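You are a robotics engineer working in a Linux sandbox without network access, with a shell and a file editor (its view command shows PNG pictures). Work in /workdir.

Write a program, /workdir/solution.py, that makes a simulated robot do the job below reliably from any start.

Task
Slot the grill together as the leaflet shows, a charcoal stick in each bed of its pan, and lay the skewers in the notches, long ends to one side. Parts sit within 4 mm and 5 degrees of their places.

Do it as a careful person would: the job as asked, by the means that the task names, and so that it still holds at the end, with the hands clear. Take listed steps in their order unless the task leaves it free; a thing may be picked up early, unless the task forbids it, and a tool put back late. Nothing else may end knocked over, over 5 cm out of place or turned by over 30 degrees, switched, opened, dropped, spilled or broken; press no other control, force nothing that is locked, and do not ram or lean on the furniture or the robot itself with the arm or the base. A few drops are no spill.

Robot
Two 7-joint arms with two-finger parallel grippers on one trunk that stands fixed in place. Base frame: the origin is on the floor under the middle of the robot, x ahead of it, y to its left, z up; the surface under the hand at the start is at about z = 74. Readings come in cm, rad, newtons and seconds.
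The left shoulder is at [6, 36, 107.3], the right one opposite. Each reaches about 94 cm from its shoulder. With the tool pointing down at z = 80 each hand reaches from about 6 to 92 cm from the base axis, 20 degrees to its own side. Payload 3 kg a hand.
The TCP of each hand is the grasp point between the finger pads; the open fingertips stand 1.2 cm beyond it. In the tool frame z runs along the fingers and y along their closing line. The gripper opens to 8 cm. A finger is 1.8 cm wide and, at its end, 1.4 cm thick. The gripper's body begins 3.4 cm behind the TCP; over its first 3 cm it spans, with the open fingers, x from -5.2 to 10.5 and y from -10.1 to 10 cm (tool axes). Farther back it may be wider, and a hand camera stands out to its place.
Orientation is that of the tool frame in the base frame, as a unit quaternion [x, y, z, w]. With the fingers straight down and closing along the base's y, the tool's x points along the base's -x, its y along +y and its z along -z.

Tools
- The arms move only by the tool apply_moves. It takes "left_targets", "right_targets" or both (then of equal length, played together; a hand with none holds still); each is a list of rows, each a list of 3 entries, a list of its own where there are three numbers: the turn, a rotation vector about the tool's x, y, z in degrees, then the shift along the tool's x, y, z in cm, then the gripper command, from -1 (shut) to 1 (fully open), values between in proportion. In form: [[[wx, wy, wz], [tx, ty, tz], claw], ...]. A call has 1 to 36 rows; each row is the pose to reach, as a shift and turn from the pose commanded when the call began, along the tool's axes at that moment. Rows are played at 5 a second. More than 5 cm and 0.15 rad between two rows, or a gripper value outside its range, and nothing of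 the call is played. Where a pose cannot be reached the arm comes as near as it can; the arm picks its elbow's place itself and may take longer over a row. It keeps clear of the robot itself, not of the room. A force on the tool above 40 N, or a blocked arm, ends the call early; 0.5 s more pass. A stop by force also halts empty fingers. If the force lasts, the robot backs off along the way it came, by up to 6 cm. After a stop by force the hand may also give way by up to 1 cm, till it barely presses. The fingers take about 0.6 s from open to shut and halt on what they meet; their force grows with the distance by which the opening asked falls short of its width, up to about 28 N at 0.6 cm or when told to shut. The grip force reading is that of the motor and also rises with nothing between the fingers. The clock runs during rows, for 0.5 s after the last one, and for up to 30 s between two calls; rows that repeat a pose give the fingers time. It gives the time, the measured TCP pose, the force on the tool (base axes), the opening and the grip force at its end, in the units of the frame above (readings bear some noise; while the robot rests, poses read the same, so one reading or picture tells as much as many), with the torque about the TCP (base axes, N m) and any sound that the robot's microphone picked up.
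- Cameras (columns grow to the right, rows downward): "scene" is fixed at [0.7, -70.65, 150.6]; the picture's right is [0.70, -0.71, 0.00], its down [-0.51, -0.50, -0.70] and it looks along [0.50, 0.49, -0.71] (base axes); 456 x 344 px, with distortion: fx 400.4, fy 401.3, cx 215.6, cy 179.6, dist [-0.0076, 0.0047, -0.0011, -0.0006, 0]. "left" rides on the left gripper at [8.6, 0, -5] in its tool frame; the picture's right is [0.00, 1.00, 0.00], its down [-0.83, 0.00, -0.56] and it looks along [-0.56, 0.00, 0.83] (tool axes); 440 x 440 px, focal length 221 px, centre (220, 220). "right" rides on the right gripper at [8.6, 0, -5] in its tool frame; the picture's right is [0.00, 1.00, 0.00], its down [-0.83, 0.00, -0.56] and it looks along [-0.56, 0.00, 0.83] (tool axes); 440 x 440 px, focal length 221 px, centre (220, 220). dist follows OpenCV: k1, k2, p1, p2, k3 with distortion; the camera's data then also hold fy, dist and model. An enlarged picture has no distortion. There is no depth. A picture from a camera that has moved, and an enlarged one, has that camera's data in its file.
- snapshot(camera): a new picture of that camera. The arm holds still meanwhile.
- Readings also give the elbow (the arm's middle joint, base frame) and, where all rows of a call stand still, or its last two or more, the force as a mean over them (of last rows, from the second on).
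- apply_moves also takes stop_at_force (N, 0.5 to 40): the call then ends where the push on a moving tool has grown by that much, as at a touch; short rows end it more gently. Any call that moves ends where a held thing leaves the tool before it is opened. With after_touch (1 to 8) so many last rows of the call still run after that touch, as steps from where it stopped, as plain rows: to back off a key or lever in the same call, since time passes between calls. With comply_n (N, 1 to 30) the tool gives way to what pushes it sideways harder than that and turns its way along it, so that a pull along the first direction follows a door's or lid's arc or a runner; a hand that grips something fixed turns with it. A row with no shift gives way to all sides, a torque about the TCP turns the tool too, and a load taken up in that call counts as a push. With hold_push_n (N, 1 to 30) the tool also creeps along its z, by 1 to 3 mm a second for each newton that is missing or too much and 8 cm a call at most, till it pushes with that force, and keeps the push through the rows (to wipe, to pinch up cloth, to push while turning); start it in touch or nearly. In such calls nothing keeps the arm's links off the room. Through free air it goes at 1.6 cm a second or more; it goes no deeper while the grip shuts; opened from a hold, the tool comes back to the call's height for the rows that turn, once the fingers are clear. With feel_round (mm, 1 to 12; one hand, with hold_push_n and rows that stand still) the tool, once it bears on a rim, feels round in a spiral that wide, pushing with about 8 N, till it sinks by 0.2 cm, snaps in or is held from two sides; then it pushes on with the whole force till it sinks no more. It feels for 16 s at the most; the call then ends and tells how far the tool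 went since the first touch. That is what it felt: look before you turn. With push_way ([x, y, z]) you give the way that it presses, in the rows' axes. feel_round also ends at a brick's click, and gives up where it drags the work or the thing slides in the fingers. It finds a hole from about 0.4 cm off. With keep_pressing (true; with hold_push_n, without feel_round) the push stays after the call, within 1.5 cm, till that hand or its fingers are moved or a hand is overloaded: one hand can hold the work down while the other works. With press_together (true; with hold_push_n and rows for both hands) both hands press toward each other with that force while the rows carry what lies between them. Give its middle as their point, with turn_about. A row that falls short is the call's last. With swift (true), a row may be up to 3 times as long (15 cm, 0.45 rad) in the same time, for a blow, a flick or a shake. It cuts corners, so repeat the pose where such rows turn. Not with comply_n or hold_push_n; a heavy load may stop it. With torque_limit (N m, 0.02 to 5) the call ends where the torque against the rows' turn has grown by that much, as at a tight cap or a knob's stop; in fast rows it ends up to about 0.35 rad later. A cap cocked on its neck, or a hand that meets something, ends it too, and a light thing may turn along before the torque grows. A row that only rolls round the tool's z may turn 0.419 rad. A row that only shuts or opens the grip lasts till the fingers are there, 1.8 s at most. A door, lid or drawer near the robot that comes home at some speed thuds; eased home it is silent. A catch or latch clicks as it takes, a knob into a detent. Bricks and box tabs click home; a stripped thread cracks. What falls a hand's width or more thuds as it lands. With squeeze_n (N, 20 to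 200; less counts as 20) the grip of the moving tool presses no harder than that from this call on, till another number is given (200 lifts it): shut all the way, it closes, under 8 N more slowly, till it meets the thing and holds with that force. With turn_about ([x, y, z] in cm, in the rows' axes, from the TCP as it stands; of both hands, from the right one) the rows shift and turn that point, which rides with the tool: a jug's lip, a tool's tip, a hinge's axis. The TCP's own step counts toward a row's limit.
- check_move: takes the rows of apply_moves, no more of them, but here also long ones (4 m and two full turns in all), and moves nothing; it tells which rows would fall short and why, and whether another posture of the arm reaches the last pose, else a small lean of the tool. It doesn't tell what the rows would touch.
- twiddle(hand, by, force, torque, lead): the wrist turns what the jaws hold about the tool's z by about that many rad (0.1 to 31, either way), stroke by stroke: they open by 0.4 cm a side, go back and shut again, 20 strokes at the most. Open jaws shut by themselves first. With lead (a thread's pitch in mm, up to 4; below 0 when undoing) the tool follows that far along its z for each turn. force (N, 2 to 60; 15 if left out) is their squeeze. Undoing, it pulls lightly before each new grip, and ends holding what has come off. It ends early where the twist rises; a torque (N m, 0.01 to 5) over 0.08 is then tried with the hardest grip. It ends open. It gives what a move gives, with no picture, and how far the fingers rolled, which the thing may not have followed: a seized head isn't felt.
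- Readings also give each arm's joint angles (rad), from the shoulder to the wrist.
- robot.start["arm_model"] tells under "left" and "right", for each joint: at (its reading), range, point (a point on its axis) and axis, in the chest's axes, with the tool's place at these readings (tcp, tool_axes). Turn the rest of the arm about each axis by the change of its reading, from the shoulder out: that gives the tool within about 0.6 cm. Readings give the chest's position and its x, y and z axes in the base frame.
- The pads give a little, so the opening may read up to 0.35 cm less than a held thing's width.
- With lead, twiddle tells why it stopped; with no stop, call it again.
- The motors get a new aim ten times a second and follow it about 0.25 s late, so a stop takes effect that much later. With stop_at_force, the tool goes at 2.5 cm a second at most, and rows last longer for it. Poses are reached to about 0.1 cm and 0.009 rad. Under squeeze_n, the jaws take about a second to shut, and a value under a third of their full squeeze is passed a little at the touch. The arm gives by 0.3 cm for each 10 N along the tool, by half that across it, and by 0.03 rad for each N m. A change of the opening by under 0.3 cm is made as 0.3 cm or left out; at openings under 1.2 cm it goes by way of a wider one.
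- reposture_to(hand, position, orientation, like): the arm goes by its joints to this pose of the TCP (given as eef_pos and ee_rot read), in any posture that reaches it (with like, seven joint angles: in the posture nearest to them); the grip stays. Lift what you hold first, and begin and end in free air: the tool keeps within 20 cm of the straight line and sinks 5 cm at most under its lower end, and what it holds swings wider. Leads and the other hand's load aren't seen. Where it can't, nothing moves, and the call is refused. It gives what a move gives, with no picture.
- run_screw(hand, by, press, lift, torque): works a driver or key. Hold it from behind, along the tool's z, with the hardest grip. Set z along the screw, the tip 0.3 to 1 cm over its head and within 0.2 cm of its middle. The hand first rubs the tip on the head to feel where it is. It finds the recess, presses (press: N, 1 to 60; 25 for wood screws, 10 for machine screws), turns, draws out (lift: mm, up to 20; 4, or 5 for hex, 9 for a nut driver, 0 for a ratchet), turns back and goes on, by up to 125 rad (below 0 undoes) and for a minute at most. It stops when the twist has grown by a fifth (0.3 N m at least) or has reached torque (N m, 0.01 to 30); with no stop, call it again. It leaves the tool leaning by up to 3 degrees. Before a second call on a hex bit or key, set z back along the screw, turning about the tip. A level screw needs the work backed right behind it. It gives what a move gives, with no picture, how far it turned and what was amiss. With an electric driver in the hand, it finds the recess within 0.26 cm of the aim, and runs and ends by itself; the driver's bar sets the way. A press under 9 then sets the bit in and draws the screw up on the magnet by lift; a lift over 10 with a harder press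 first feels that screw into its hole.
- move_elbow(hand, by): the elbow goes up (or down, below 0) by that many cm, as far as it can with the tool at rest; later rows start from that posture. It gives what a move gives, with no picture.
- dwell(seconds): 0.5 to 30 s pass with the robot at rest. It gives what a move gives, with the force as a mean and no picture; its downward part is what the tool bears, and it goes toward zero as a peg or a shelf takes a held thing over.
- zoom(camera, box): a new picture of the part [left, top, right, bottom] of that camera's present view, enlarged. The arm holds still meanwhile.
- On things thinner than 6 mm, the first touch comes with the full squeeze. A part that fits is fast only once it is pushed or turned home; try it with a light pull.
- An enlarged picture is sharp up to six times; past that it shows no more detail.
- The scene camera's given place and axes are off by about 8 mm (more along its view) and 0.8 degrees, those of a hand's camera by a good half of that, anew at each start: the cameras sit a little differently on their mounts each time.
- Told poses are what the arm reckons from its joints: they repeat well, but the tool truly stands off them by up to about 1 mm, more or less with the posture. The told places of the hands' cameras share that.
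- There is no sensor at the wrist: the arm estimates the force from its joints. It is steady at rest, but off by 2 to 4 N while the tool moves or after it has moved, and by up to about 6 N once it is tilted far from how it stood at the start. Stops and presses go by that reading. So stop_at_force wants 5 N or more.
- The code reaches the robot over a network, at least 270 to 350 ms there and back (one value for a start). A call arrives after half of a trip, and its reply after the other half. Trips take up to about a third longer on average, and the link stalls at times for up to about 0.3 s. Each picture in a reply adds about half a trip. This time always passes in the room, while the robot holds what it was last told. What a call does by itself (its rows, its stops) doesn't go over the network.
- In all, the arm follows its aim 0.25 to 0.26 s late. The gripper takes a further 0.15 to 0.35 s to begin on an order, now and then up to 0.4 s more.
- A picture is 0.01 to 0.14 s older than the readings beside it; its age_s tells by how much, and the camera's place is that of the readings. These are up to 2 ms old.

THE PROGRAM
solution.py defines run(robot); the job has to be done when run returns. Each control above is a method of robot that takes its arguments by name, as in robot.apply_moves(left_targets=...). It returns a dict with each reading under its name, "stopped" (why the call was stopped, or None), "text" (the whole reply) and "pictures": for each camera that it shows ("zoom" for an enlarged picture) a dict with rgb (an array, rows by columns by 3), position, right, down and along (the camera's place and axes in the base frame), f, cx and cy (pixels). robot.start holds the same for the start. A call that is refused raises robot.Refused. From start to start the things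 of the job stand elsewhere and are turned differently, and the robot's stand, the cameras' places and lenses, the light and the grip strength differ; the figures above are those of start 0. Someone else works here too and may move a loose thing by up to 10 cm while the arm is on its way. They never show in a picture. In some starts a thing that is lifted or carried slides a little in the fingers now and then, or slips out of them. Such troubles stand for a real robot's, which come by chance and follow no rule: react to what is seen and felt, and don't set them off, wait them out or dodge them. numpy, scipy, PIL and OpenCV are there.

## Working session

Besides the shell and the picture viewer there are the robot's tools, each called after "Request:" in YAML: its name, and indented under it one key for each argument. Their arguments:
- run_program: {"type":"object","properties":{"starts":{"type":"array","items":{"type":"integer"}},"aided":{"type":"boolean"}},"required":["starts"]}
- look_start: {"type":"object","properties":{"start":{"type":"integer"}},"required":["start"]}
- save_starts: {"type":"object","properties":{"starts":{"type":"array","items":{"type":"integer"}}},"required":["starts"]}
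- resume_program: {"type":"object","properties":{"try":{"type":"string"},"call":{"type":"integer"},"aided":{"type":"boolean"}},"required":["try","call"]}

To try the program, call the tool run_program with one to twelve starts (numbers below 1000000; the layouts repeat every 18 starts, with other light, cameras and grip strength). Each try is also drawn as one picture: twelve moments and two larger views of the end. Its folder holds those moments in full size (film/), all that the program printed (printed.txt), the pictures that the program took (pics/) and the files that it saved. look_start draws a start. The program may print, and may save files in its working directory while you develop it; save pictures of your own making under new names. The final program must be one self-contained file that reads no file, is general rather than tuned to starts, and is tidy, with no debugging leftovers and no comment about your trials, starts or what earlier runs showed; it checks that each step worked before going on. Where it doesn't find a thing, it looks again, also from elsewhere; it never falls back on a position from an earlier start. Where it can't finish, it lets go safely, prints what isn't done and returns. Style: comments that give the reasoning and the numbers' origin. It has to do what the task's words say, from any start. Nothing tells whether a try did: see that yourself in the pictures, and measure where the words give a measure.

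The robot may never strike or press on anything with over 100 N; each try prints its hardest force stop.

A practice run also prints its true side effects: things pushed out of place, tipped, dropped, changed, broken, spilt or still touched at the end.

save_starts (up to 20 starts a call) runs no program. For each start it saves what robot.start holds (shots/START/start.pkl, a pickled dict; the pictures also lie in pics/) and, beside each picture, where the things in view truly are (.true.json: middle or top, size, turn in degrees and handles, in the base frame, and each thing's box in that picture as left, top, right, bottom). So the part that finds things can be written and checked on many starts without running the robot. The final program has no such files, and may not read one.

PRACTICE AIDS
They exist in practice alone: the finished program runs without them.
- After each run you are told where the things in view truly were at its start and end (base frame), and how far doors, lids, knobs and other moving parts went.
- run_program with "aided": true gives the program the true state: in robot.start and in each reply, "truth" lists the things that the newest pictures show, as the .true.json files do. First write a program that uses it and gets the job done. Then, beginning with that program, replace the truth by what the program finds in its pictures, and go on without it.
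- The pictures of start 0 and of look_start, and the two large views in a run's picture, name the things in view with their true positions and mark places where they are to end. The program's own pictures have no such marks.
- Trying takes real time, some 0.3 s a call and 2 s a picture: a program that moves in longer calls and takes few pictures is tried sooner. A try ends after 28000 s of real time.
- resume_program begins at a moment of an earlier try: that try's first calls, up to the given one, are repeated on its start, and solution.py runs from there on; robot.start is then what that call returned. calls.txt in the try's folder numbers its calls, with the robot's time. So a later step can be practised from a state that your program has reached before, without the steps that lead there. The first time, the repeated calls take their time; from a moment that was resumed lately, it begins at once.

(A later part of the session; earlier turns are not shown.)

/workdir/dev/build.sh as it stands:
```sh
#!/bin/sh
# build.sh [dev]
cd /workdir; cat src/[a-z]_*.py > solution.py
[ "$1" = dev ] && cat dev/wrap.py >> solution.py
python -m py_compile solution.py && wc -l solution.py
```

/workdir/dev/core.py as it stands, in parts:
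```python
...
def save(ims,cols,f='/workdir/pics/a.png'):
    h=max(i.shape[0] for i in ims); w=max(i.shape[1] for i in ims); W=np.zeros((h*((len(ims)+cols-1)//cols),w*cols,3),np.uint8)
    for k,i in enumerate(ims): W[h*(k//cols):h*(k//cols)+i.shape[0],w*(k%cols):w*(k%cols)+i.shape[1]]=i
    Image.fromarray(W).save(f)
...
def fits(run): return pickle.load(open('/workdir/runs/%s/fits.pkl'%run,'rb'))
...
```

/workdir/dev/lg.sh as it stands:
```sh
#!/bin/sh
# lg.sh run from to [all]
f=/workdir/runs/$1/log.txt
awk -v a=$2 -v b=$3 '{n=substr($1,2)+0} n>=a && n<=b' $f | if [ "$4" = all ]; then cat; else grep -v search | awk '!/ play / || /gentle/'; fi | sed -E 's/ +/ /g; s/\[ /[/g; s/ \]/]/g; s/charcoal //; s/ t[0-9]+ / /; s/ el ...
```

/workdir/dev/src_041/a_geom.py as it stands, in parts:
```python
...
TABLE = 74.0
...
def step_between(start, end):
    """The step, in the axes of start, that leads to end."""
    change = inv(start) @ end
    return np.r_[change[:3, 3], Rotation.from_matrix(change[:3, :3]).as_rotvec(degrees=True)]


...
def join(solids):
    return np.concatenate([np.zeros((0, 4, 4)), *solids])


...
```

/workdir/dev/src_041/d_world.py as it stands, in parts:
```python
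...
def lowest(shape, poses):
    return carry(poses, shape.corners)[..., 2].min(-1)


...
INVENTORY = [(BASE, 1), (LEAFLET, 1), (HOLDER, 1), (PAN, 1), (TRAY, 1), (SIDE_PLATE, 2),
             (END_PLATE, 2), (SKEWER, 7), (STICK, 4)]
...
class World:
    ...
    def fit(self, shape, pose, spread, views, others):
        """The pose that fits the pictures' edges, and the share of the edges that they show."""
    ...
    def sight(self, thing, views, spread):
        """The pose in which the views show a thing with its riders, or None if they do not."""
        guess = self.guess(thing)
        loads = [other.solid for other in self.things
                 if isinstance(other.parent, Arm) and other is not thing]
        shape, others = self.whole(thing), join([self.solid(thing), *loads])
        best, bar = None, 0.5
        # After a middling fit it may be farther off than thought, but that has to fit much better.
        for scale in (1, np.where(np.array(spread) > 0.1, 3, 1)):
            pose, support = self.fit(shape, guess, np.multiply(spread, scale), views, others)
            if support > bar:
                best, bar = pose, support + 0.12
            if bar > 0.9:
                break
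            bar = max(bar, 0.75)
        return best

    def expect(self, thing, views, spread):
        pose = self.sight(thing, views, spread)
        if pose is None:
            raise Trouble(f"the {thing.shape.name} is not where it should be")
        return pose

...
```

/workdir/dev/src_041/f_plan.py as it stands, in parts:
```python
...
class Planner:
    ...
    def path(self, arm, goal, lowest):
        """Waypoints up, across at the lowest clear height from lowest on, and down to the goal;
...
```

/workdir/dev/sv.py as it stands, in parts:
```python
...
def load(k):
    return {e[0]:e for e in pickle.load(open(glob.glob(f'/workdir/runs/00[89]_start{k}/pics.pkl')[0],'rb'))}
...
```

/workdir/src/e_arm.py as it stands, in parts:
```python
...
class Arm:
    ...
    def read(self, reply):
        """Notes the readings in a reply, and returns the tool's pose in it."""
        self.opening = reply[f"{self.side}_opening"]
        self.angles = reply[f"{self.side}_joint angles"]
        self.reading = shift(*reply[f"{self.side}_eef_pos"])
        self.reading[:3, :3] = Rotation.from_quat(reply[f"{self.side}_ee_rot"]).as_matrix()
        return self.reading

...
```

View /workdir/dev/v.png

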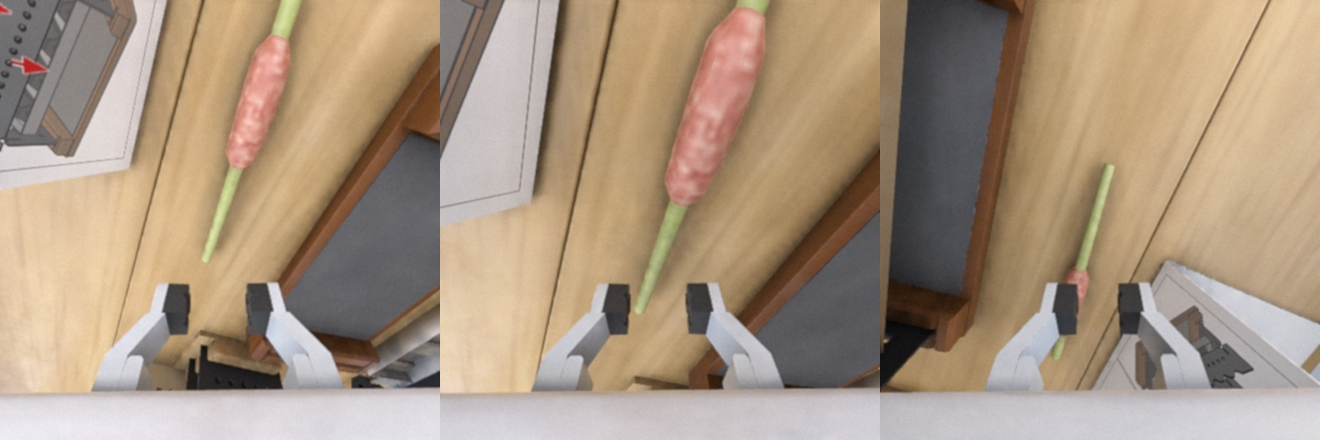

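```bash
cd /workdir; python - <<'E'
p='/workdir/src/d_world.py'; s=open(p).read()
a=s.index("        best, bar = None, 0.5\n"); b=s.index("    def expect(")
s=s[:a]+'''        pose, support = self.fit(shape, guess, spread, views, others)
        # After a middling fit it may be farther off than thought. But that has to fit much better,
        # and a tilt that sinks it into the table is a trick of the single view.
        if support <= 0.78:
            wide = np.where(np.array(spread) > 0.1, 3, 1) * spread
            rival, share = self.fit(shape, guess, wide, views, others)
            if share > max(support + 0.12, 0.75) and lowest(thing.shape, rival) > TABLE - 0.3:
                return rival
        return pose if support > 0.5 else None

'''+s[b:]
open(p,'w').write(s)
E
cat > dev/wide.py <<'E'
import sys; sys.path.insert(0,'/workdir/dev')
from mnt import *
SH={s.name:s for s,_ in INVENTORY}
n=0
for f in sorted(glob.glob('/workdir/runs/04[24]_*/fits.pkl')+glob.glob('/workdir/runs/03[5-8]_*/fits.pkl')):
    F=pickle.load(open(f,'rb'))
    for x,y in zip(F,F[1:]):
        if x['n']==y['n'] and x['name']==y['name'] and np.allclose(x['guess'],y['guess']) and np.max(np.array(y['spread'])/np.array(x['spread']))>2.9 and y['support']>max(x['support']+.12,.75):
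            n+=1; low=lowest(SH[y['name']],y['pose'])-TABLE
            if low<-0.12: print(f.split('/')[-2],x['n'],x['name'],len(x['views']),'sup %.2f %.2f low %.2f'%(x['support'],y['support'],low),step_between(y['guess'],y['pose']))
    del F
print(n,'wide fits accepted')
E
python dev/wide.py | sed -E 's/ +/ /g'
```

```text
044_start100 33 skewer 1 sup 0.73 0.86 low -0.80 [ 0.16 -0. -0.01 -0.08 6.53 1.35]
14 wide fits accepted
```

```bash
cd /workdir; dev/lg.sh 044_start101 74 83 all | grep -v "fit .* 8 \[" | tail -14; dev/lg.sh 044_start101 84 110 | grep -E "pan" | tail -7; grep -l "missed the pan" runs/0[34]*/printed.txt | wc -l; grep -c "" /dev/null; cat runs/03[5-9]*/printed.txt runs/04[014]*/printed.txt | grep Trouble | sed -E 's/^#[0-9]+ //; s/\(.*//' | sort | uniq -c | sort -rn
```

```text
#74 play r 21 [32.75 -60.25 108.27] y-135.0 off 0.16 0.3 op 1.48 F [-0.5, -0.5, -0.5] 
#75 play l 14 [43.62 -0.06 92.] y80.2 off 0.10 0.2 op 2.04 F [2.4, 1.5, 0.5] 
#76 play l 5 [43.62 -0.06 84.42] y80.2 off 0.07 0.1 op 2.04 F [0.1, -0.5, 1.4] 
#77 fit pan 1 [39.93 0.48 73.9] y80.3 step [-0.1 -0.12 -0.1 0 0.01 0.03] sup 0.79 err [-0.07 -0.12 -0.1]
#78 play l 3 [43.72 -0.17 84.38] y80.3 off 0.05 0.1 op 2.04 F [0.2, 0.2, 1.1] 
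#79 play l 22 [43.72 -0.17 76.4] y80.3 off 0.03 0.1 op 2.04 F [1.9, -0.5, 1.1]
#80 play l 2 [43.72 -0.17 76.4] y80.3 off 0.06 0.5 op 0.0 F [1.9, -1.3, 1.2] 
#81 play l 2 [43.72 -0.17 76.4] y80.3 off 0.06 0.5 op 2.0 F [2.0, -1.2, 1.1] 
#82 play l 5 [43.69 -0.16 84.41] y80.0 off 0.07 0.2 op 2.0 F [0.8, -0.7, -0.2] 
#82 TROUBLE the fingers missed the pan
#83 play l 3 [43.69 -0.16 86.41] y80.0 off 0.03 0.2 op 2.0 F [1.2, -0.8, -0.2] 
#100 fit pan 8 [42.5 -5.23 73.86] y-98.5 step [-0.1 -0.05 -0.14 0 -0.01 1.77] sup 0.79 err [-0.1 -0.03 -0.14]
#100 fit pan 8 [42.54 -5.24 73.99] y-99.3 step [-0.11 -0.01 -0.01 0 0 0.99] sup 0.65 err [-0.06 -0.04 -0.01]
#100 fit pan 8 [42.45 -5.28 73.75] y81.6 step [-0.08 0.29 0.1 -1.17 -0.49 -0.91] sup 0.80 err [-0.14 -0.07 -0.25]
#100 fit pan 8 [42.48 -5.29 73.75] y81.8 step [-0.09 0.26 0.1 -1.5 -0.26 -0.73] sup 0.79 err [-0.12 -0.08 -0.25]
#100 SEARCH3 pan [42.45 -5.28 73.75] y81.6 up [0.01 0. 1.] merit 1.73 err [-0.14 -0.07 -0.25] 1.3s
#100 PLAN left pan cost 0.0 from [42.5 -5.23 73.86] y-98.5 to [58.07 -1.15 80.38] y-84.8 grip [0. 3.85 -2.5 0. 0. 0.] 0.7s
#103 fit pan 1 [42.63 -5.35 73.87] y-98.5 step [0.1 0.14 -0.13 0. -0.01 0.02] sup 0.84 err [0.03 -0.15 -0.13]
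2
0
     11 Trouble: the skewer slipped out of the fingers.
     11 Trouble: the charcoal stick is not where it should be.
      5 Trouble: there is no way to get a skewer to its place.
      5 Trouble: no charcoal stick is to be seen.
      4 Trouble: the skewer is not where it should be.
      4 Trouble: the left arm fell short 
      4 Trouble: the end plate slipped out of the fingers.
      3 Trouble: the left arm did not get where it was sent.
      3 Trouble: the hand met something on its way to the skewer.
      2 Trouble: the left arm has no free way.
      2 Trouble: the fingers missed the skewer.
      1 Trouble: the skewer has slid in the fingers.
      1 Trouble: the side plate slipped out of the fingers.
      1 Trouble: the right arm has no free way.
      1 Trouble: the right arm did not get where it was sent.
      1 Trouble: the hand met something on its way to the pan.
      1 Trouble: the fingers missed the pan.
      1 Trouble: the fingers missed the base.
      1 Trouble: the charcoal stick slipped out of the fingers.
```

```bash
cd /workdir; dev/build.sh; cp solution.py dev/final_045.py; cp -r src dev/src_045; awk 'length>100' solution.py | wc -l; python -m pyflakes solution.py 2>&1 | head -3; diff dev/final_039.py solution.py
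```

```text
2073 solution.py
0
python3.13: No module named pyflakes
787,796c787,795
<         best, bar = None, 0.5
<         # After a middling fit it may be farther off than thought, but that has to fit much better.
<         for scale in (1, np.where(np.array(spread) > 0.1, 3, 1)):
<             pose, support = self.fit(shape, guess, np.multiply(spread, scale), views, others)
<             if support > bar:
<                 best, bar = pose, support + 0.12
<             if bar > 0.9:
<                 break
<             bar = max(bar, 0.75)
<         return best
---
>         pose, support = self.fit(shape, guess, spread, views, others)
>         # After a middling fit it may be farther off than thought. But that has to fit much better,
>         # and a tilt that sinks it into the table is a trick of the single view.
>         if support <= 0.78:
>             wide = np.where(np.array(spread) > 0.1, 3, 1) * spread
>             rival, share = self.fit(shape, guess, wide, views, others)
>             if share > max(support + 0.12, 0.75) and lowest(thing.shape, rival) > TABLE - 0.3:
>                 return rival
>         return pose if support > 0.5 else None
986a986,987
>         # For each picture, how far the camera was told to be from where the readings put it.
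>         self.told_offsets = []
993c994
<         """Notes the opening and the joint angles in a reply, and returns the tool's pose in it."""
---
>         """Notes the readings in a reply, and returns the tool's pose in it."""
996,998c997,999
<         pose = shift(*reply[f"{self.side}_eef_pos"])
<         pose[:3, :3] = Rotation.from_quat(reply[f"{self.side}_ee_rot"]).as_matrix()
<         return pose
---
>         self.reading = shift(*reply[f"{self.side}_eef_pos"])
>         self.reading[:3, :3] = Rotation.from_quat(reply[f"{self.side}_ee_rot"]).as_matrix()
>         return self.reading
1143c1144,1147
<         self.pose = camera @ inv(CAMERA_MOUNT)
---
>         # The camera's told place is steadier than the readings, so the tool's pose is taken from
>         # it. It may lie some mm off the described mount; the median over all pictures tells that.
>         self.told_offsets.append(step_between(self.reading @ CAMERA_MOUNT, camera)[:3])
>         self.pose = camera @ inv(CAMERA_MOUNT @ shift(*np.median(self.told_offsets, 0)))
```

Request:
run_program:
  starts: [120,121,122,123,124,125]

```text
start 120: the program ran to its end; ended at 1423 s after 518 calls; force stops 1, the hardest at 40 N; side effects: none; picture: runs/045_start120/film.png
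truly, at the start (base frame, cm): grill base middle [55.5, 2.5, 76.0], turned -88.0 degrees; grill end plate middle [44.6, 30.2, 79.8], turned -92.0 degrees; notched side plate middle [45.0, 38.2, 78.6], turned -2.0 degrees; grill end plate middle [44.4, 26.2, 79.8], turned -92.0 degrees; notched side plate middle [44.8, 34.2, 78.6], turned -2.0 degrees; charcoal pan middle [39.9, 6.8, 75.2], turned -87.0 degrees; charcoal stick middle [36.1, 47.6, 75.5], turned -116.0 degrees; charcoal stick middle [73.6, 25.5, 75.5], turned 76.0 degrees; charcoal stick middle [52.7, 49.8, 75.5], turned 85.0 degrees; charcoal stick middle [68.6, 50.4, 75.5], turned 95.0 degrees; pork skewer middle [30.3, -29.6, 75.1], turned 4.0 degrees; pork skewer middle [41.9, -26.0, 76.1], turned -3.0 degrees; pork skewer middle [46.2, -26.3, 76.1], turned -3.0 degrees; pork skewer middle [50.5, -26.5, 76.1], turned -3.0 degrees; pork skewer middle [54.8, -26.7, 76.1], turned -3.0 degrees; pork skewer middle [59.1, -27.0, 76.1], turned -3.0 degrees
truly, at the end (base frame, cm): grill base middle [55.5, 2.5, 76.0], turned -88.0 degrees; grill end plate middle [55.0, 15.0, 80.6], turned -88.0 degrees; notched side plate middle [51.0, 2.4, 84.4], turned -88.0 degrees; grill end plate middle [56.0, -9.9, 80.6], turned -88.0 degrees; notched side plate middle [60.0, 2.7, 84.4], turned -88.0 degrees; charcoal pan middle [55.4, 2.6, 81.7], turned -88.0 degrees; charcoal stick middle [55.1, 10.9, 82.4], turned -87.0 degrees; charcoal stick middle [55.9, -5.8, 82.4], turned 93.0 degrees; charcoal stick middle [55.4, 5.4, 82.4], turned 92.0 degrees; charcoal stick middle [55.5, -0.3, 82.4], turned 93.0 degrees; pork skewer middle [52.6, -4.4, 87.6], turned 92.0 degrees; pork skewer middle [52.0, 12.6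, 87.6], turned -88.0 degrees; pork skewer middle [52.2, 5.8, 87.6], turned -88.0 degrees; pork skewer middle [52.6, -1.0, 87.6], turned -88.0 degrees; pork skewer middle [52.3, 2.4, 87.6], turned -88.0 degrees; pork skewer middle [52.1, 9.2, 87.6], turned -88.0 degrees
Trouble: there is no way to get a skewer to its place.
Trouble: there is no way to get a skewer to its place.
Trouble: there is no way to get a skewer to its place.
Trouble: there is no way to get a skewer to its place.
Trouble: there is no way to get a skewer to its place.
Not done: 1 x skewer.

start 121: the program ran to its end; ended at 1152 s after 444 calls; force stops 0; side effects: none; picture: runs/045_start121/film.png
truly, at the start (base frame, cm): grill base middle [65.5, -15.0, 76.0], turned -90.0 degrees; grill end plate middle [60.0, 10.0, 79.8], turned -90.0 degrees; notched side plate middle [60.0, 18.0, 78.6], turned 0.0 degrees; grill end plate middle [60.0, 6.0, 79.8], turned -90.0 degrees; notched side plate middle [60.0, 14.0, 78.6], turned 0.0 degrees; charcoal pan middle [49.0, -15.0, 75.2], turned -90.0 degrees; charcoal stick middle [71.2, 5.2, 75.5], turned 12.0 degrees; charcoal stick middle [74.7, 32.0, 75.5], turned -116.0 degrees; charcoal stick middle [45.2, 25.1, 75.5], turned -51.0 degrees; charcoal stick middle [60.3, 32.9, 75.5], turned 77.0 degrees; pork skewer middle [40.1, -42.9, 75.1], turned 20.0 degrees; pork skewer middle [50.9, -45.2, 76.1], turned 0.0 degrees; pork skewer middle [55.2, -45.2, 76.1], turned 0.0 degrees; pork skewer middle [59.5, -45.2, 76.1], turned 0.0 degrees; pork skewer middle [63.8, -45.2, 76.1], turned 0.0 degrees; pork skewer middle [68.1, -45.2, 76.1], turned 0.0 degrees
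truly, at the end (base frame, cm): grill base middle [65.5, -15.0, 76.0], turned -90.0 degrees; grill end plate middle [65.5, -2.5, 80.6], turned -90.0 degrees; notched side plate middle [61.0, -15.0, 84.4], turned -90.0 degrees; grill end plate middle [65.5, -27.5, 80.6], turned -90.0 degrees; notched side plate middle [69.9, -15.0, 84.4], turned -90.0 degrees; charcoal pan middle [65.4, -14.9, 81.7], turned -90.0 degrees; charcoal stick middle [65.5, -23.4, 82.4], turned -90.0 degrees; charcoal stick middle [65.4, -17.7, 82.4], turned -90.0 degrees; charcoal stick middle [65.5, -6.6, 82.4], turned -90.0 degrees; charcoal stick middle [65.5, -12.2, 82.4], turned 90.0 degrees; pork skewer middle [62.3, -18.4, 87.6], turned 90.0 degrees; pork skewer middle [62.3, -4.8, 87.6], turned -90.0 degrees; pork skewer middle [62.3, -15.0, 87.6], turned -90.0 degrees; pork skewer middle [62.2, -11.6, 87.6], turned -90.0 degrees; pork skewer middle [62.4, -21.8, 87.6], turned -90.0 degrees; pork skewer middle [62.3, -8.2, 87.6], turned -90.0 degrees
Trouble: the skewer is not where it should be.
The grill is built and laid.

start 122: the program ran to its end; ended at 1053 s after 416 calls; force stops 0; side effects: none; picture: runs/045_start122/film.png
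truly, at the start (base frame, cm): grill base middle [54.1, -11.2, 76.0], turned -91.0 degrees; grill end plate middle [49.0, 14.5, 79.8], turned -90.0 degrees; notched side plate middle [49.0, 22.5, 78.6], turned 0.0 degrees; grill end plate middle [49.0, 10.5, 79.8], turned -90.0 degrees; notched side plate middle [49.0, 18.5, 78.6], turned 0.0 degrees; charcoal pan middle [39.0, -9.7, 75.2], turned -89.0 degrees; charcoal stick middle [32.0, 33.7, 75.5], turned 89.0 degrees; charcoal stick middle [51.7, 34.7, 75.5], turned 47.0 degrees; charcoal stick middle [35.3, 12.6, 75.5], turned -146.0 degrees; charcoal stick middle [72.1, 27.1, 75.5], turned -33.0 degrees; pork skewer middle [35.0, -42.2, 76.1], turned 6.0 degrees; pork skewer middle [39.3, -41.8, 76.1], turned 6.0 degrees; pork skewer middle [43.6, -41.4, 76.1], turned 6.0 degrees; pork skewer middle [67.6, -28.5, 75.1], turned 176.0 degrees; pork skewer middle [51.9, -42.6, 76.1], turned 8.0 degrees; pork skewer middle [56.4, -40.1, 76.1], turned 6.0 degrees
truly, at the end (base frame, cm): grill base middle [54.1, -11.2, 76.0], turned -91.0 degrees; grill end plate middle [54.4, 1.3, 80.6], turned -91.0 degrees; notched side plate middle [49.6, -11.1, 84.4], turned -91.0 degrees; grill end plate middle [53.8, -23.7, 80.6], turned -91.0 degrees; notched side plate middle [58.6, -11.3, 84.4], turned -91.0 degrees; charcoal pan middle [54.1, -11.2, 81.7], turned -92.0 degrees; charcoal stick middle [54.2, -8.4, 82.4], turned 88.0 degrees; charcoal stick middle [53.9, -14.0, 82.4], turned 89.0 degrees; charcoal stick middle [54.4, -2.9, 82.4], turned -92.0 degrees; charcoal stick middle [53.9, -19.5, 82.4], turned -92.0 degrees; pork skewer middle [50.8, -17.9, 87.6], turned -91.0 degrees; pork skewer middle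 [50.9, -14.6, 87.6], turned -91.0 degrees; pork skewer middle [51.0, -11.2, 87.6], turned -91.0 degrees; pork skewer middle [50.6, -21.3, 87.6], turned -91.0 degrees; pork skewer middle [51.3, -1.0, 87.6], turned -91.0 degrees; pork skewer middle [51.1, -7.8, 87.6], turned -91.0 degrees
The grill is built and laid.

start 123: the program ran to its end; ended at 959 s after 349 calls; force stops 0; side effects: none; picture: runs/045_start123/film.png
truly, at the start (base frame, cm): grill base middle [73.3, 1.8, 76.0], turned -94.0 degrees; grill end plate middle [67.6, 25.9, 79.8], turned -94.0 degrees; notched side plate middle [68.1, 33.9, 78.6], turned -4.0 degrees; grill end plate middle [67.3, 21.9, 79.8], turned -94.0 degrees; notched side plate middle [67.9, 29.9, 78.6], turned -4.0 degrees; charcoal pan middle [55.6, 0.4, 75.2], turned -106.0 degrees; charcoal stick middle [58.2, 43.8, 75.5], turned 65.0 degrees; charcoal stick middle [92.6, 18.0, 75.5], turned 123.0 degrees; charcoal stick middle [93.5, 36.2, 75.5], turned 133.0 degrees; charcoal stick middle [88.3, 47.8, 75.5], turned -2.0 degrees; pork skewer middle [54.9, -31.5, 76.1], turned -2.0 degrees; pork skewer middle [59.2, -31.7, 76.1], turned -2.0 degrees; pork skewer middle [63.5, -31.8, 76.1], turned -2.0 degrees; pork skewer middle [67.8, -32.0, 76.1], turned -2.0 degrees; pork skewer middle [72.1, -32.1, 76.1], turned -2.0 degrees; pork skewer middle [76.4, -32.3, 76.1], turned -2.0 degrees
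truly, at the end (base frame, cm): grill base middle [73.3, 1.8, 76.0], turned -94.0 degrees; grill end plate middle [74.3, 14.3, 80.6], turned -94.0 degrees; notched side plate middle [68.1, 33.9, 78.6], turned -4.0 degrees; grill end plate middle [72.5, -10.6, 80.6], turned -94.0 degrees; notched side plate middle [67.9, 29.9, 78.6], turned -4.0 degrees; charcoal pan middle [73.4, 1.8, 81.7], turned -95.0 degrees; charcoal stick middle [72.7, -6.6, 82.4], turned 86.0 degrees; charcoal stick middle [95.7, 17.1, 75.5], turned 125.0 degrees; charcoal stick middle [73.6, 4.6, 82.4], turned 85.0 degrees; charcoal stick middle [73.1, -1.1, 82.4], turned -95.0 degrees; pork skewer middle [54.9, -31.5, 76.1], turned -2.0 degrees; pork skewer middle [59.2, -31.7, 76.1], turned -2.0 degrees; pork skewer middle [63.5, -31.8, 76.1], turned -2.0 degrees; pork skewer middle [67.8, -32.0, 76.1], turned -2.0 degrees; pork skewer middle [72.1, -32.1, 76.1], turned -2.0 degrees; pork skewer middle [76.4, -32.3, 76.1], turned -2.0 degrees
Trouble: the fingers missed the charcoal stick.
Trouble: there is no way to get a charcoal stick to its place.
Trouble: there is no way to get a charcoal stick to its place.
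Trouble: there is no way to get a charcoal stick to its place.
Trouble: there is no way to get a charcoal stick to its place.
Trouble: there is no way to get a charcoal stick to its place.
Not done: 1 x charcoal stick, 2 x side plate, 7 x skewer.

start 124: the program ran to its end; ended at 1384 s after 549 calls; force stops 0; side effects: none; picture: runs/045_start124/film.png
truly, at the start (base frame, cm): grill base middle [69.2, -6.7, 76.0], turned -88.0 degrees; grill end plate middle [56.8, 16.7, 79.8], turned -91.0 degrees; notched side plate middle [56.9, 24.7, 78.6], turned -1.0 degrees; grill end plate middle [56.8, 12.7, 79.8], turned -91.0 degrees; notched side plate middle [56.9, 20.7, 78.6], turned -1.0 degrees; charcoal pan middle [47.2, -7.7, 75.2], turned 97.0 degrees; charcoal stick middle [58.5, 36.0, 75.5], turned 73.0 degrees; charcoal stick middle [80.0, 32.8, 75.5], turned 97.0 degrees; charcoal stick middle [71.1, 33.6, 75.5], turned 45.0 degrees; charcoal stick middle [85.8, 3.5, 75.5], turned 86.0 degrees; pork skewer middle [40.6, -36.5, 75.3], turned 74.0 degrees; pork skewer middle [49.7, -39.2, 76.1], turned 9.0 degrees; pork skewer middle [53.9, -38.6, 76.1], turned 9.0 degrees; pork skewer middle [58.2, -37.9, 76.1], turned 9.0 degrees; pork skewer middle [62.4, -37.3, 76.1], turned 9.0 degrees; pork skewer middle [66.7, -36.7, 76.1], turned 9.0 degrees
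truly, at the end (base frame, cm): grill base middle [69.2, -6.7, 76.0], turned -88.0 degrees; grill end plate middle [68.8, 5.8, 80.6], turned -88.0 degrees; notched side plate middle [64.7, -6.9, 84.4], turned -88.0 degrees; grill end plate middle [69.6, -19.2, 80.6], turned -88.0 degrees; notched side plate middle [73.7, -6.6, 84.4], turned -88.0 degrees; charcoal pan middle [69.1, -6.6, 81.7], turned 92.0 degrees; charcoal stick middle [69.1, -3.9, 82.4], turned 92.0 degrees; charcoal stick middle [69.4, -15.1, 82.4], turned 92.0 degrees; charcoal stick middle [68.9, 1.8, 82.4], turned 91.0 degrees; charcoal stick middle [69.2, -9.4, 82.4], turned 91.0 degrees; pork skewer middle [66.2, -13.6, 87.6], turned 91.0 degrees; pork skewer middle [66.2, -10.2, 87.6], turned -88.0 degrees; pork skewer middle [65.9, -3.4, 87.6], turned -88.0 degrees; pork skewer middle [66.0, -6.8, 87.6], turned -88.0 degrees; pork skewer middle [66.3, -17.0, 87.6], turned 94.0 degrees; pork skewer middle [65.7, 3.4, 87.6], turned -88.0 degrees
Trouble: the pan is not where it should be.
Trouble: the skewer slipped out of the fingers.
Trouble: the skewer slipped out of the fingers.
The grill is built and laid.

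start 125: the program ran to its end; ended at 978 s after 410 calls; force stops 0; side effects: none; picture: runs/045_start125/film.png
truly, at the start (base frame, cm): grill base middle [74.2, -0.3, 76.0], turned -174.0 degrees; grill end plate middle [59.3, 19.4, 79.8], turned -89.0 degrees; notched side plate middle [59.1, 27.4, 78.6], turned 1.0 degrees; grill end plate middle [59.4, 15.4, 79.8], turned -89.0 degrees; notched side plate middle [59.2, 23.4, 78.6], turned 1.0 degrees; charcoal pan middle [62.3, -18.9, 75.2], turned 172.0 degrees; charcoal stick middle [64.8, 38.6, 75.5], turned 154.0 degrees; charcoal stick middle [47.9, -4.6, 75.5], turned -21.0 degrees; charcoal stick middle [84.5, 16.8, 75.5], turned 55.0 degrees; charcoal stick middle [72.4, 15.7, 75.5], turned 117.0 degrees; pork skewer middle [40.9, -41.2, 75.1], turned 13.0 degrees; pork skewer middle [51.1, -43.5, 76.1], turned -1.0 degrees; pork skewer middle [55.4, -43.6, 76.1], turned -1.0 degrees; pork skewer middle [59.7, -43.7, 76.1], turned -1.0 degrees; pork skewer middle [64.0, -43.8, 76.1], turned -1.0 degrees; pork skewer middle [68.3, -43.9, 76.1], turned -1.0 degrees
truly, at the end (base frame, cm): grill base middle [66.6, 2.8, 76.0], turned -174.0 degrees; grill end plate middle [54.2, 1.3, 80.6], turned -174.0 degrees; notched side plate middle [66.1, 7.2, 84.4], turned 6.0 degrees; grill end plate middle [79.0, 4.2, 80.6], turned -174.0 degrees; notched side plate middle [67.1, -1.7, 84.4], turned 7.0 degrees; charcoal pan middle [66.6, 2.8, 81.7], turned -173.0 degrees; charcoal stick middle [69.3, 3.0, 82.4], turned -173.0 degrees; charcoal stick middle [58.2, 1.8, 82.4], turned 6.0 degrees; charcoal stick middle [63.8, 2.4, 82.4], turned -174.0 degrees; charcoal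 stick middle [74.9, 3.8, 82.4], turned 7.0 degrees; pork skewer middle [56.8, -1.4, 87.6], turned 7.0 degrees; pork skewer middle [66.9, -0.4, 87.6], turned 7.0 degrees; pork skewer middle [70.3, 0.0, 87.6], turned 7.0 degrees; pork skewer middle [73.7, 0.4, 87.6], turned 7.0 degrees; pork skewer middle [77.1, 0.8, 87.6], turned 7.0 degrees; pork skewer middle [63.5, -0.7, 87.6], turned 7.0 degrees
The grill is built and laid.
```

View /workdir/runs/045_start120/film.png

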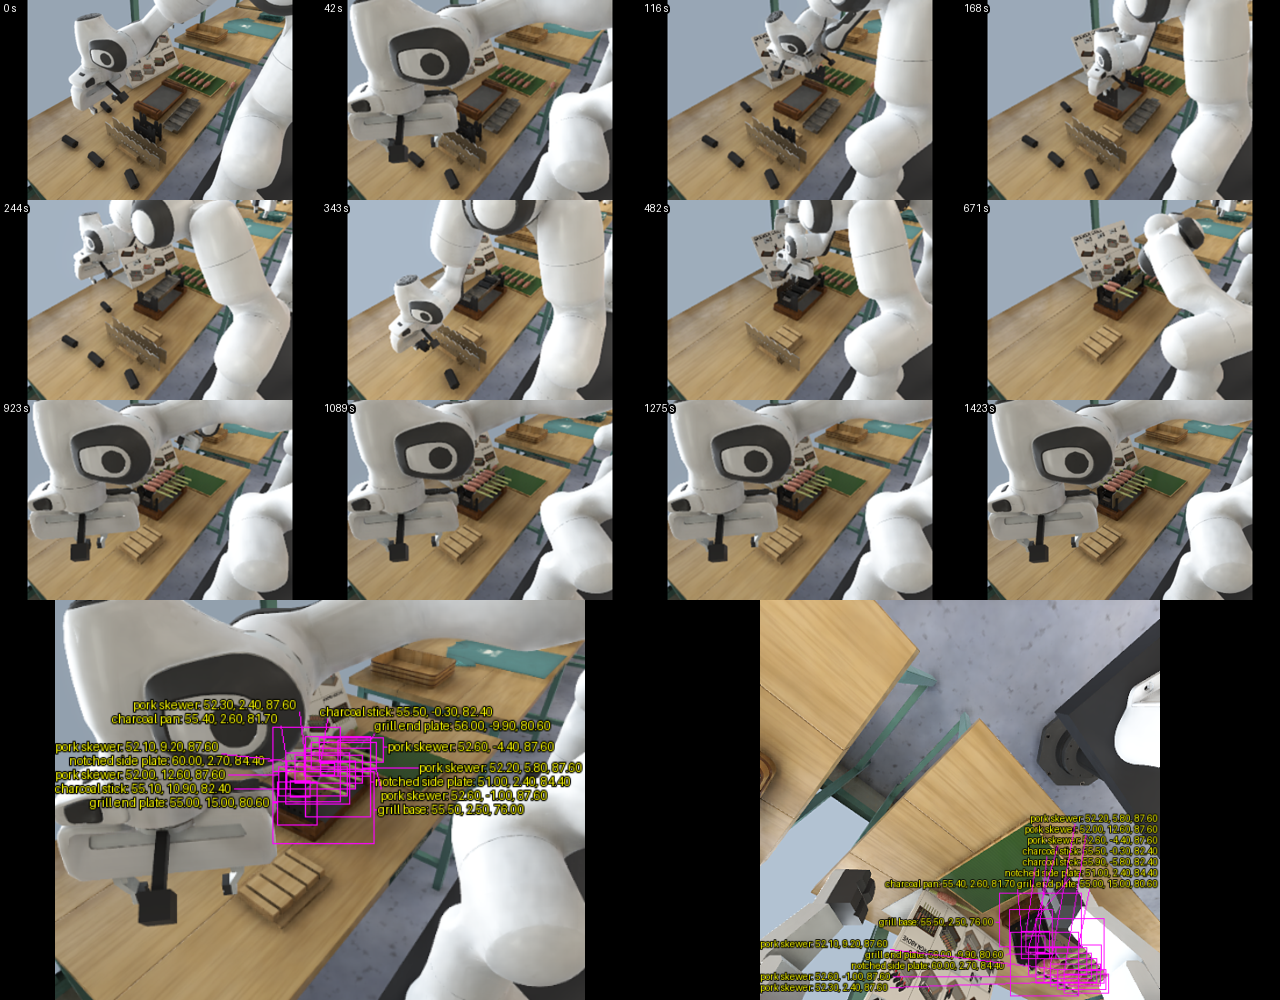

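```bash
cd /workdir; python - <<'E'
import glob,json,os
for s in (120,123):
    print(s)
    out=[]
    for j in sorted(glob.glob(f'runs/045_start{s}/pics/*.json')):
        d=json.load(open(j)); p=d['position']
        if p[2]<106 and (s==123 and p[0]>78 or s==120 and (int(os.path.basename(j)[:3])<70 or int(os.path.basename(j)[:3])>380)): out.append('%s %s'%(os.path.basename(j)[:-5],[round(x) for x in p]))
    print('; '.join(out))
E
cat dev/dry.py | head -60; cat dev/replay.py | head -40
```

```text
120
000_left [43, 42, 104]; 037_zoom [44, -7, 98]; 041_right [36, 27, 95]; 053_right [48, -10, 92]; 054_zoom [56, 18, 96]; 058_zoom [56, 18, 96]; 061_zoom [56, 18, 96]; 067_zoom [48, 49, 99]; 388_left [31, -35, 89]; 391_left [31, -35, 84]; 398_left [58, -4, 97]; 404_left [58, -4, 101]; 408_right [62, -34, 89]; 414_right [56, -44, 87]; 417_right [58, -42, 82]
123
038_left [92, 17, 92]; 042_left [94, 17, 87]; 197_left [84, 54, 89]; 200_left [84, 54, 84]; 210_left [82, -1, 92]; 216_left [82, -2, 96]; 220_left [94, 36, 92]; 223_left [96, 37, 87]; 235_left [84, 45, 92]
import sys
exec(open('/workdir/dev/core.py').read())
SH={s.name:s for s in (BASE,END_PLATE,SIDE_PLATE,PAN,STICK,SKEWER,HOLDER,TRAY,LEAFLET)}
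class Fake:
    class Refused(Exception): pass
    def __init__(s,k):
        s.start=pickle.load(open(f'/workdir/shots/{k}/start.pkl','rb')); s.st=dict(s.start); s.P={}; s.n=0; s.rows=0; s.job=None
        for h in ('left','right'):
            T=shift(*s.st[h+'_eef_pos']); T[:3,:3]=Rotation.from_quat(s.st[h+'_ee_rot']).as_matrix(); s.P[h]=T
    def apply_moves(s,stop_at_force=None,squeeze_n=None,**kw):
        (key,rows),=kw.items(); h=key[:-8]; assert len(rows)<=36,len(rows); s.n+=1; s.rows+=len(rows)
        prev=s.P[h]; arm=s.job.arms[h=='right']
        for w,t,c in rows:
            T=s.P[h]@steps_to_poses(list(t)+list(w)); assert close(prev,T,5,8.59),step_between(prev,T); prev=T; assert -1<=c<=1
            sp=norm(arm.joints(T)[0]-arm.shoulder)
            if not 21.3<sp<71.9: print('   SPAN',h,sp,T[:3,3])
        s.P[h]=T; s.st[h+'_eef_pos']=list(T[:3,3]); s.st[h+'_ee_rot']=list(Rotation.from_matrix(T[:3,:3]).as_quat())
        s.st[h+'_opening']=max(4*(c+1),s.width if c==-1 else 0); return dict(s.st)
def load_world(k,W):
    L=pickle.load(open(f'/workdir/dev/w{k}.pkl','rb')); holder=None
    if k==11:
        L=[e for e in L if not(e[0]=='charcoal stick')]+[(s.name,p) for s,p in true_things(k) if s is STICK]
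    for n,p in L:
        t=Thing(SH[n],p); W.things.append(t)
        if n==HOLDER.name: holder=t
        if SH[n] in PLATES: t.attach(holder)
        W.footholds=np.vstack([W.footholds,carry(p,t.shape.corners*(t.shape is not SKEWER))[:,:2]],dtype=np.float32)
def dry(k,verbose,mod=None):
    R=Fake(k); J=Job(R); R.job=J; R.width=0; load_world(k,J.world)
    if mod: mod(J)
    J.survey=lambda *a,**k:[J.park(a) for a in J.arms]; J.look=lambda *a,**k:None; J.watch=lambda *a:None; J.world.measure=lambda *a:None
    J.find_grill=J.find_load=lambda *a:None
    np_=J.next_plan; out=[]
    def nxt():
        t=time.time(); r=np_()
        if r:
            R.width=r.grip.width; seat=on_grill(r.target@r.grip.hold)
            out.append('%s%s%s%.0f'%(r.arm.side[0].upper(),{'base':'B','end plate':'e','side plate':'s','pan':'p','charcoal stick':'c','skewer':'k'}[r.thing.shape.name],'' if seat else '>',r.cost))
            if verbose or not seat: print('  ',out[-1],r.thing.pose[:2,3],'%.0f'%heading(r.thing.pose[:3,0]),'->',r.target[:2,3],'%.0f'%heading(r.target[:3,0]),'at',r.grip.pick[:3,3],'axis',r.grip.pick[:3,2],'%.1fs'%(time.time()-t))
        return r
    J.next_plan=nxt; t=time.time(); J.work(); J.finish()
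    print(k,' '.join(out),'calls',R.n,'rows',R.rows,'%.0fs'%(time.time()-t),flush=True)
if __name__=='__main__':
    for k in map(int,sys.argv[2:]): dry(k,sys.argv[1]=='v')
import sys,os,glob,pickle
os.environ["OPENBLAS_NUM_THREADS"]="1"
d=glob.glob('/workdir/runs/%s*'%sys.argv[1])[0]
start,calls=pickle.load(open(d+'/rec.pkl','rb'))
os.makedirs('/workdir/dev/replay',exist_ok=True); os.chdir('/workdir/dev/replay')
class R:
    class Refused(Exception): pass
    def __init__(s): s.start=start; s.k=0
    def __getattr__(s,name):
        def call(**kw):
            n,_,r=calls[s.k]; s.k+=1; assert n==name,(s.k,n,name); return r
        return call
exec(compile(open('/workdir/solution.py').read(),'solution.py','exec'))
run(R())
```

```bash
cd /workdir; python - <<'E'
from PIL import Image, ImageDraw
import glob,json,os
def P(s,n): return glob.glob(f'runs/045_start{s}/pics/{n:03d}_*.png')[0]
rs=[(int(os.path.basename(j)[:3]),json.load(open(j))['position']) for j in sorted(glob.glob('runs/045_start120/pics/*_right.json'))]
first=[n for n,p in rs if abs(p[0]-64)<1 and abs(p[1]+28)<1]
print(first)
L=[(120,first[0]),(120,414),(120,417),(120,first[1]),(123,38),(123,42)]
W=Image.new('RGB',(1320,880))
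for i,(s,n) in enumerate(L):
    im=Image.open(P(s,n)).convert('RGB'); ImageDraw.Draw(im).text((4,4),f'{s}/{n}',fill=(255,0,0)); W.paste(im,(440*(i%3),440*(i//3)))
W.save('dev/v.png')
E
sed -n '345,385p' runs/045_start120/calls.txt | awk '{printf "%s:%s:%s ",$1,$2,substr($4,1,4)}'; echo; sed -n '26,42p' runs/045_start123/calls.txt | awk '{printf "%s:%s:%s ",$1,$2,substr($4,1,4)}'
```

```text
[29, 437, 454, 471, 511, 549]
345:849.7:snap 346:851.4:appl 347:854.2:appl 348:856.2:appl 349:857.7:appl 350:860.0:appl 351:864.6:appl 352:865.0:snap 353:866.8:appl 354:870.3:appl 355:871.7:appl 356:873.5:appl 357:873.9:snap 358:882.1:appl 359:887.3:appl 360:889.2:appl 361:889.5:snap 362:891.2:appl 363:922.8:appl 364:926.5:appl 365:928.3:appl 366:928.6:snap 367:930.4:appl 368:934.4:appl 369:934.7:snap 370:936.5:appl 371:939.3:appl 372:941.7:appl 373:944.1:appl 374:945.9:appl 375:947.7:appl 376:952.4:appl 377:956.4:appl 378:956.7:snap 379:959.5:appl 380:959.9:snap 381:963.2:appl 382:963.6:snap 383:970.8:appl 384:971.1:snap 385:975.3:appl 
26:53.4:appl 27:53.7:snap 28:81.4:appl 29:83.3:appl 30:83.8:snap 31:85.4:appl 32:89.3:appl 33:89.6:snap 34:91.4:appl 35:94.2:appl 36:96.8:appl 37:98.7:appl 38:100.5:appl 39:102.0:appl 40:103.8:appl 41:108.7:appl 42:113.7:appl 
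```

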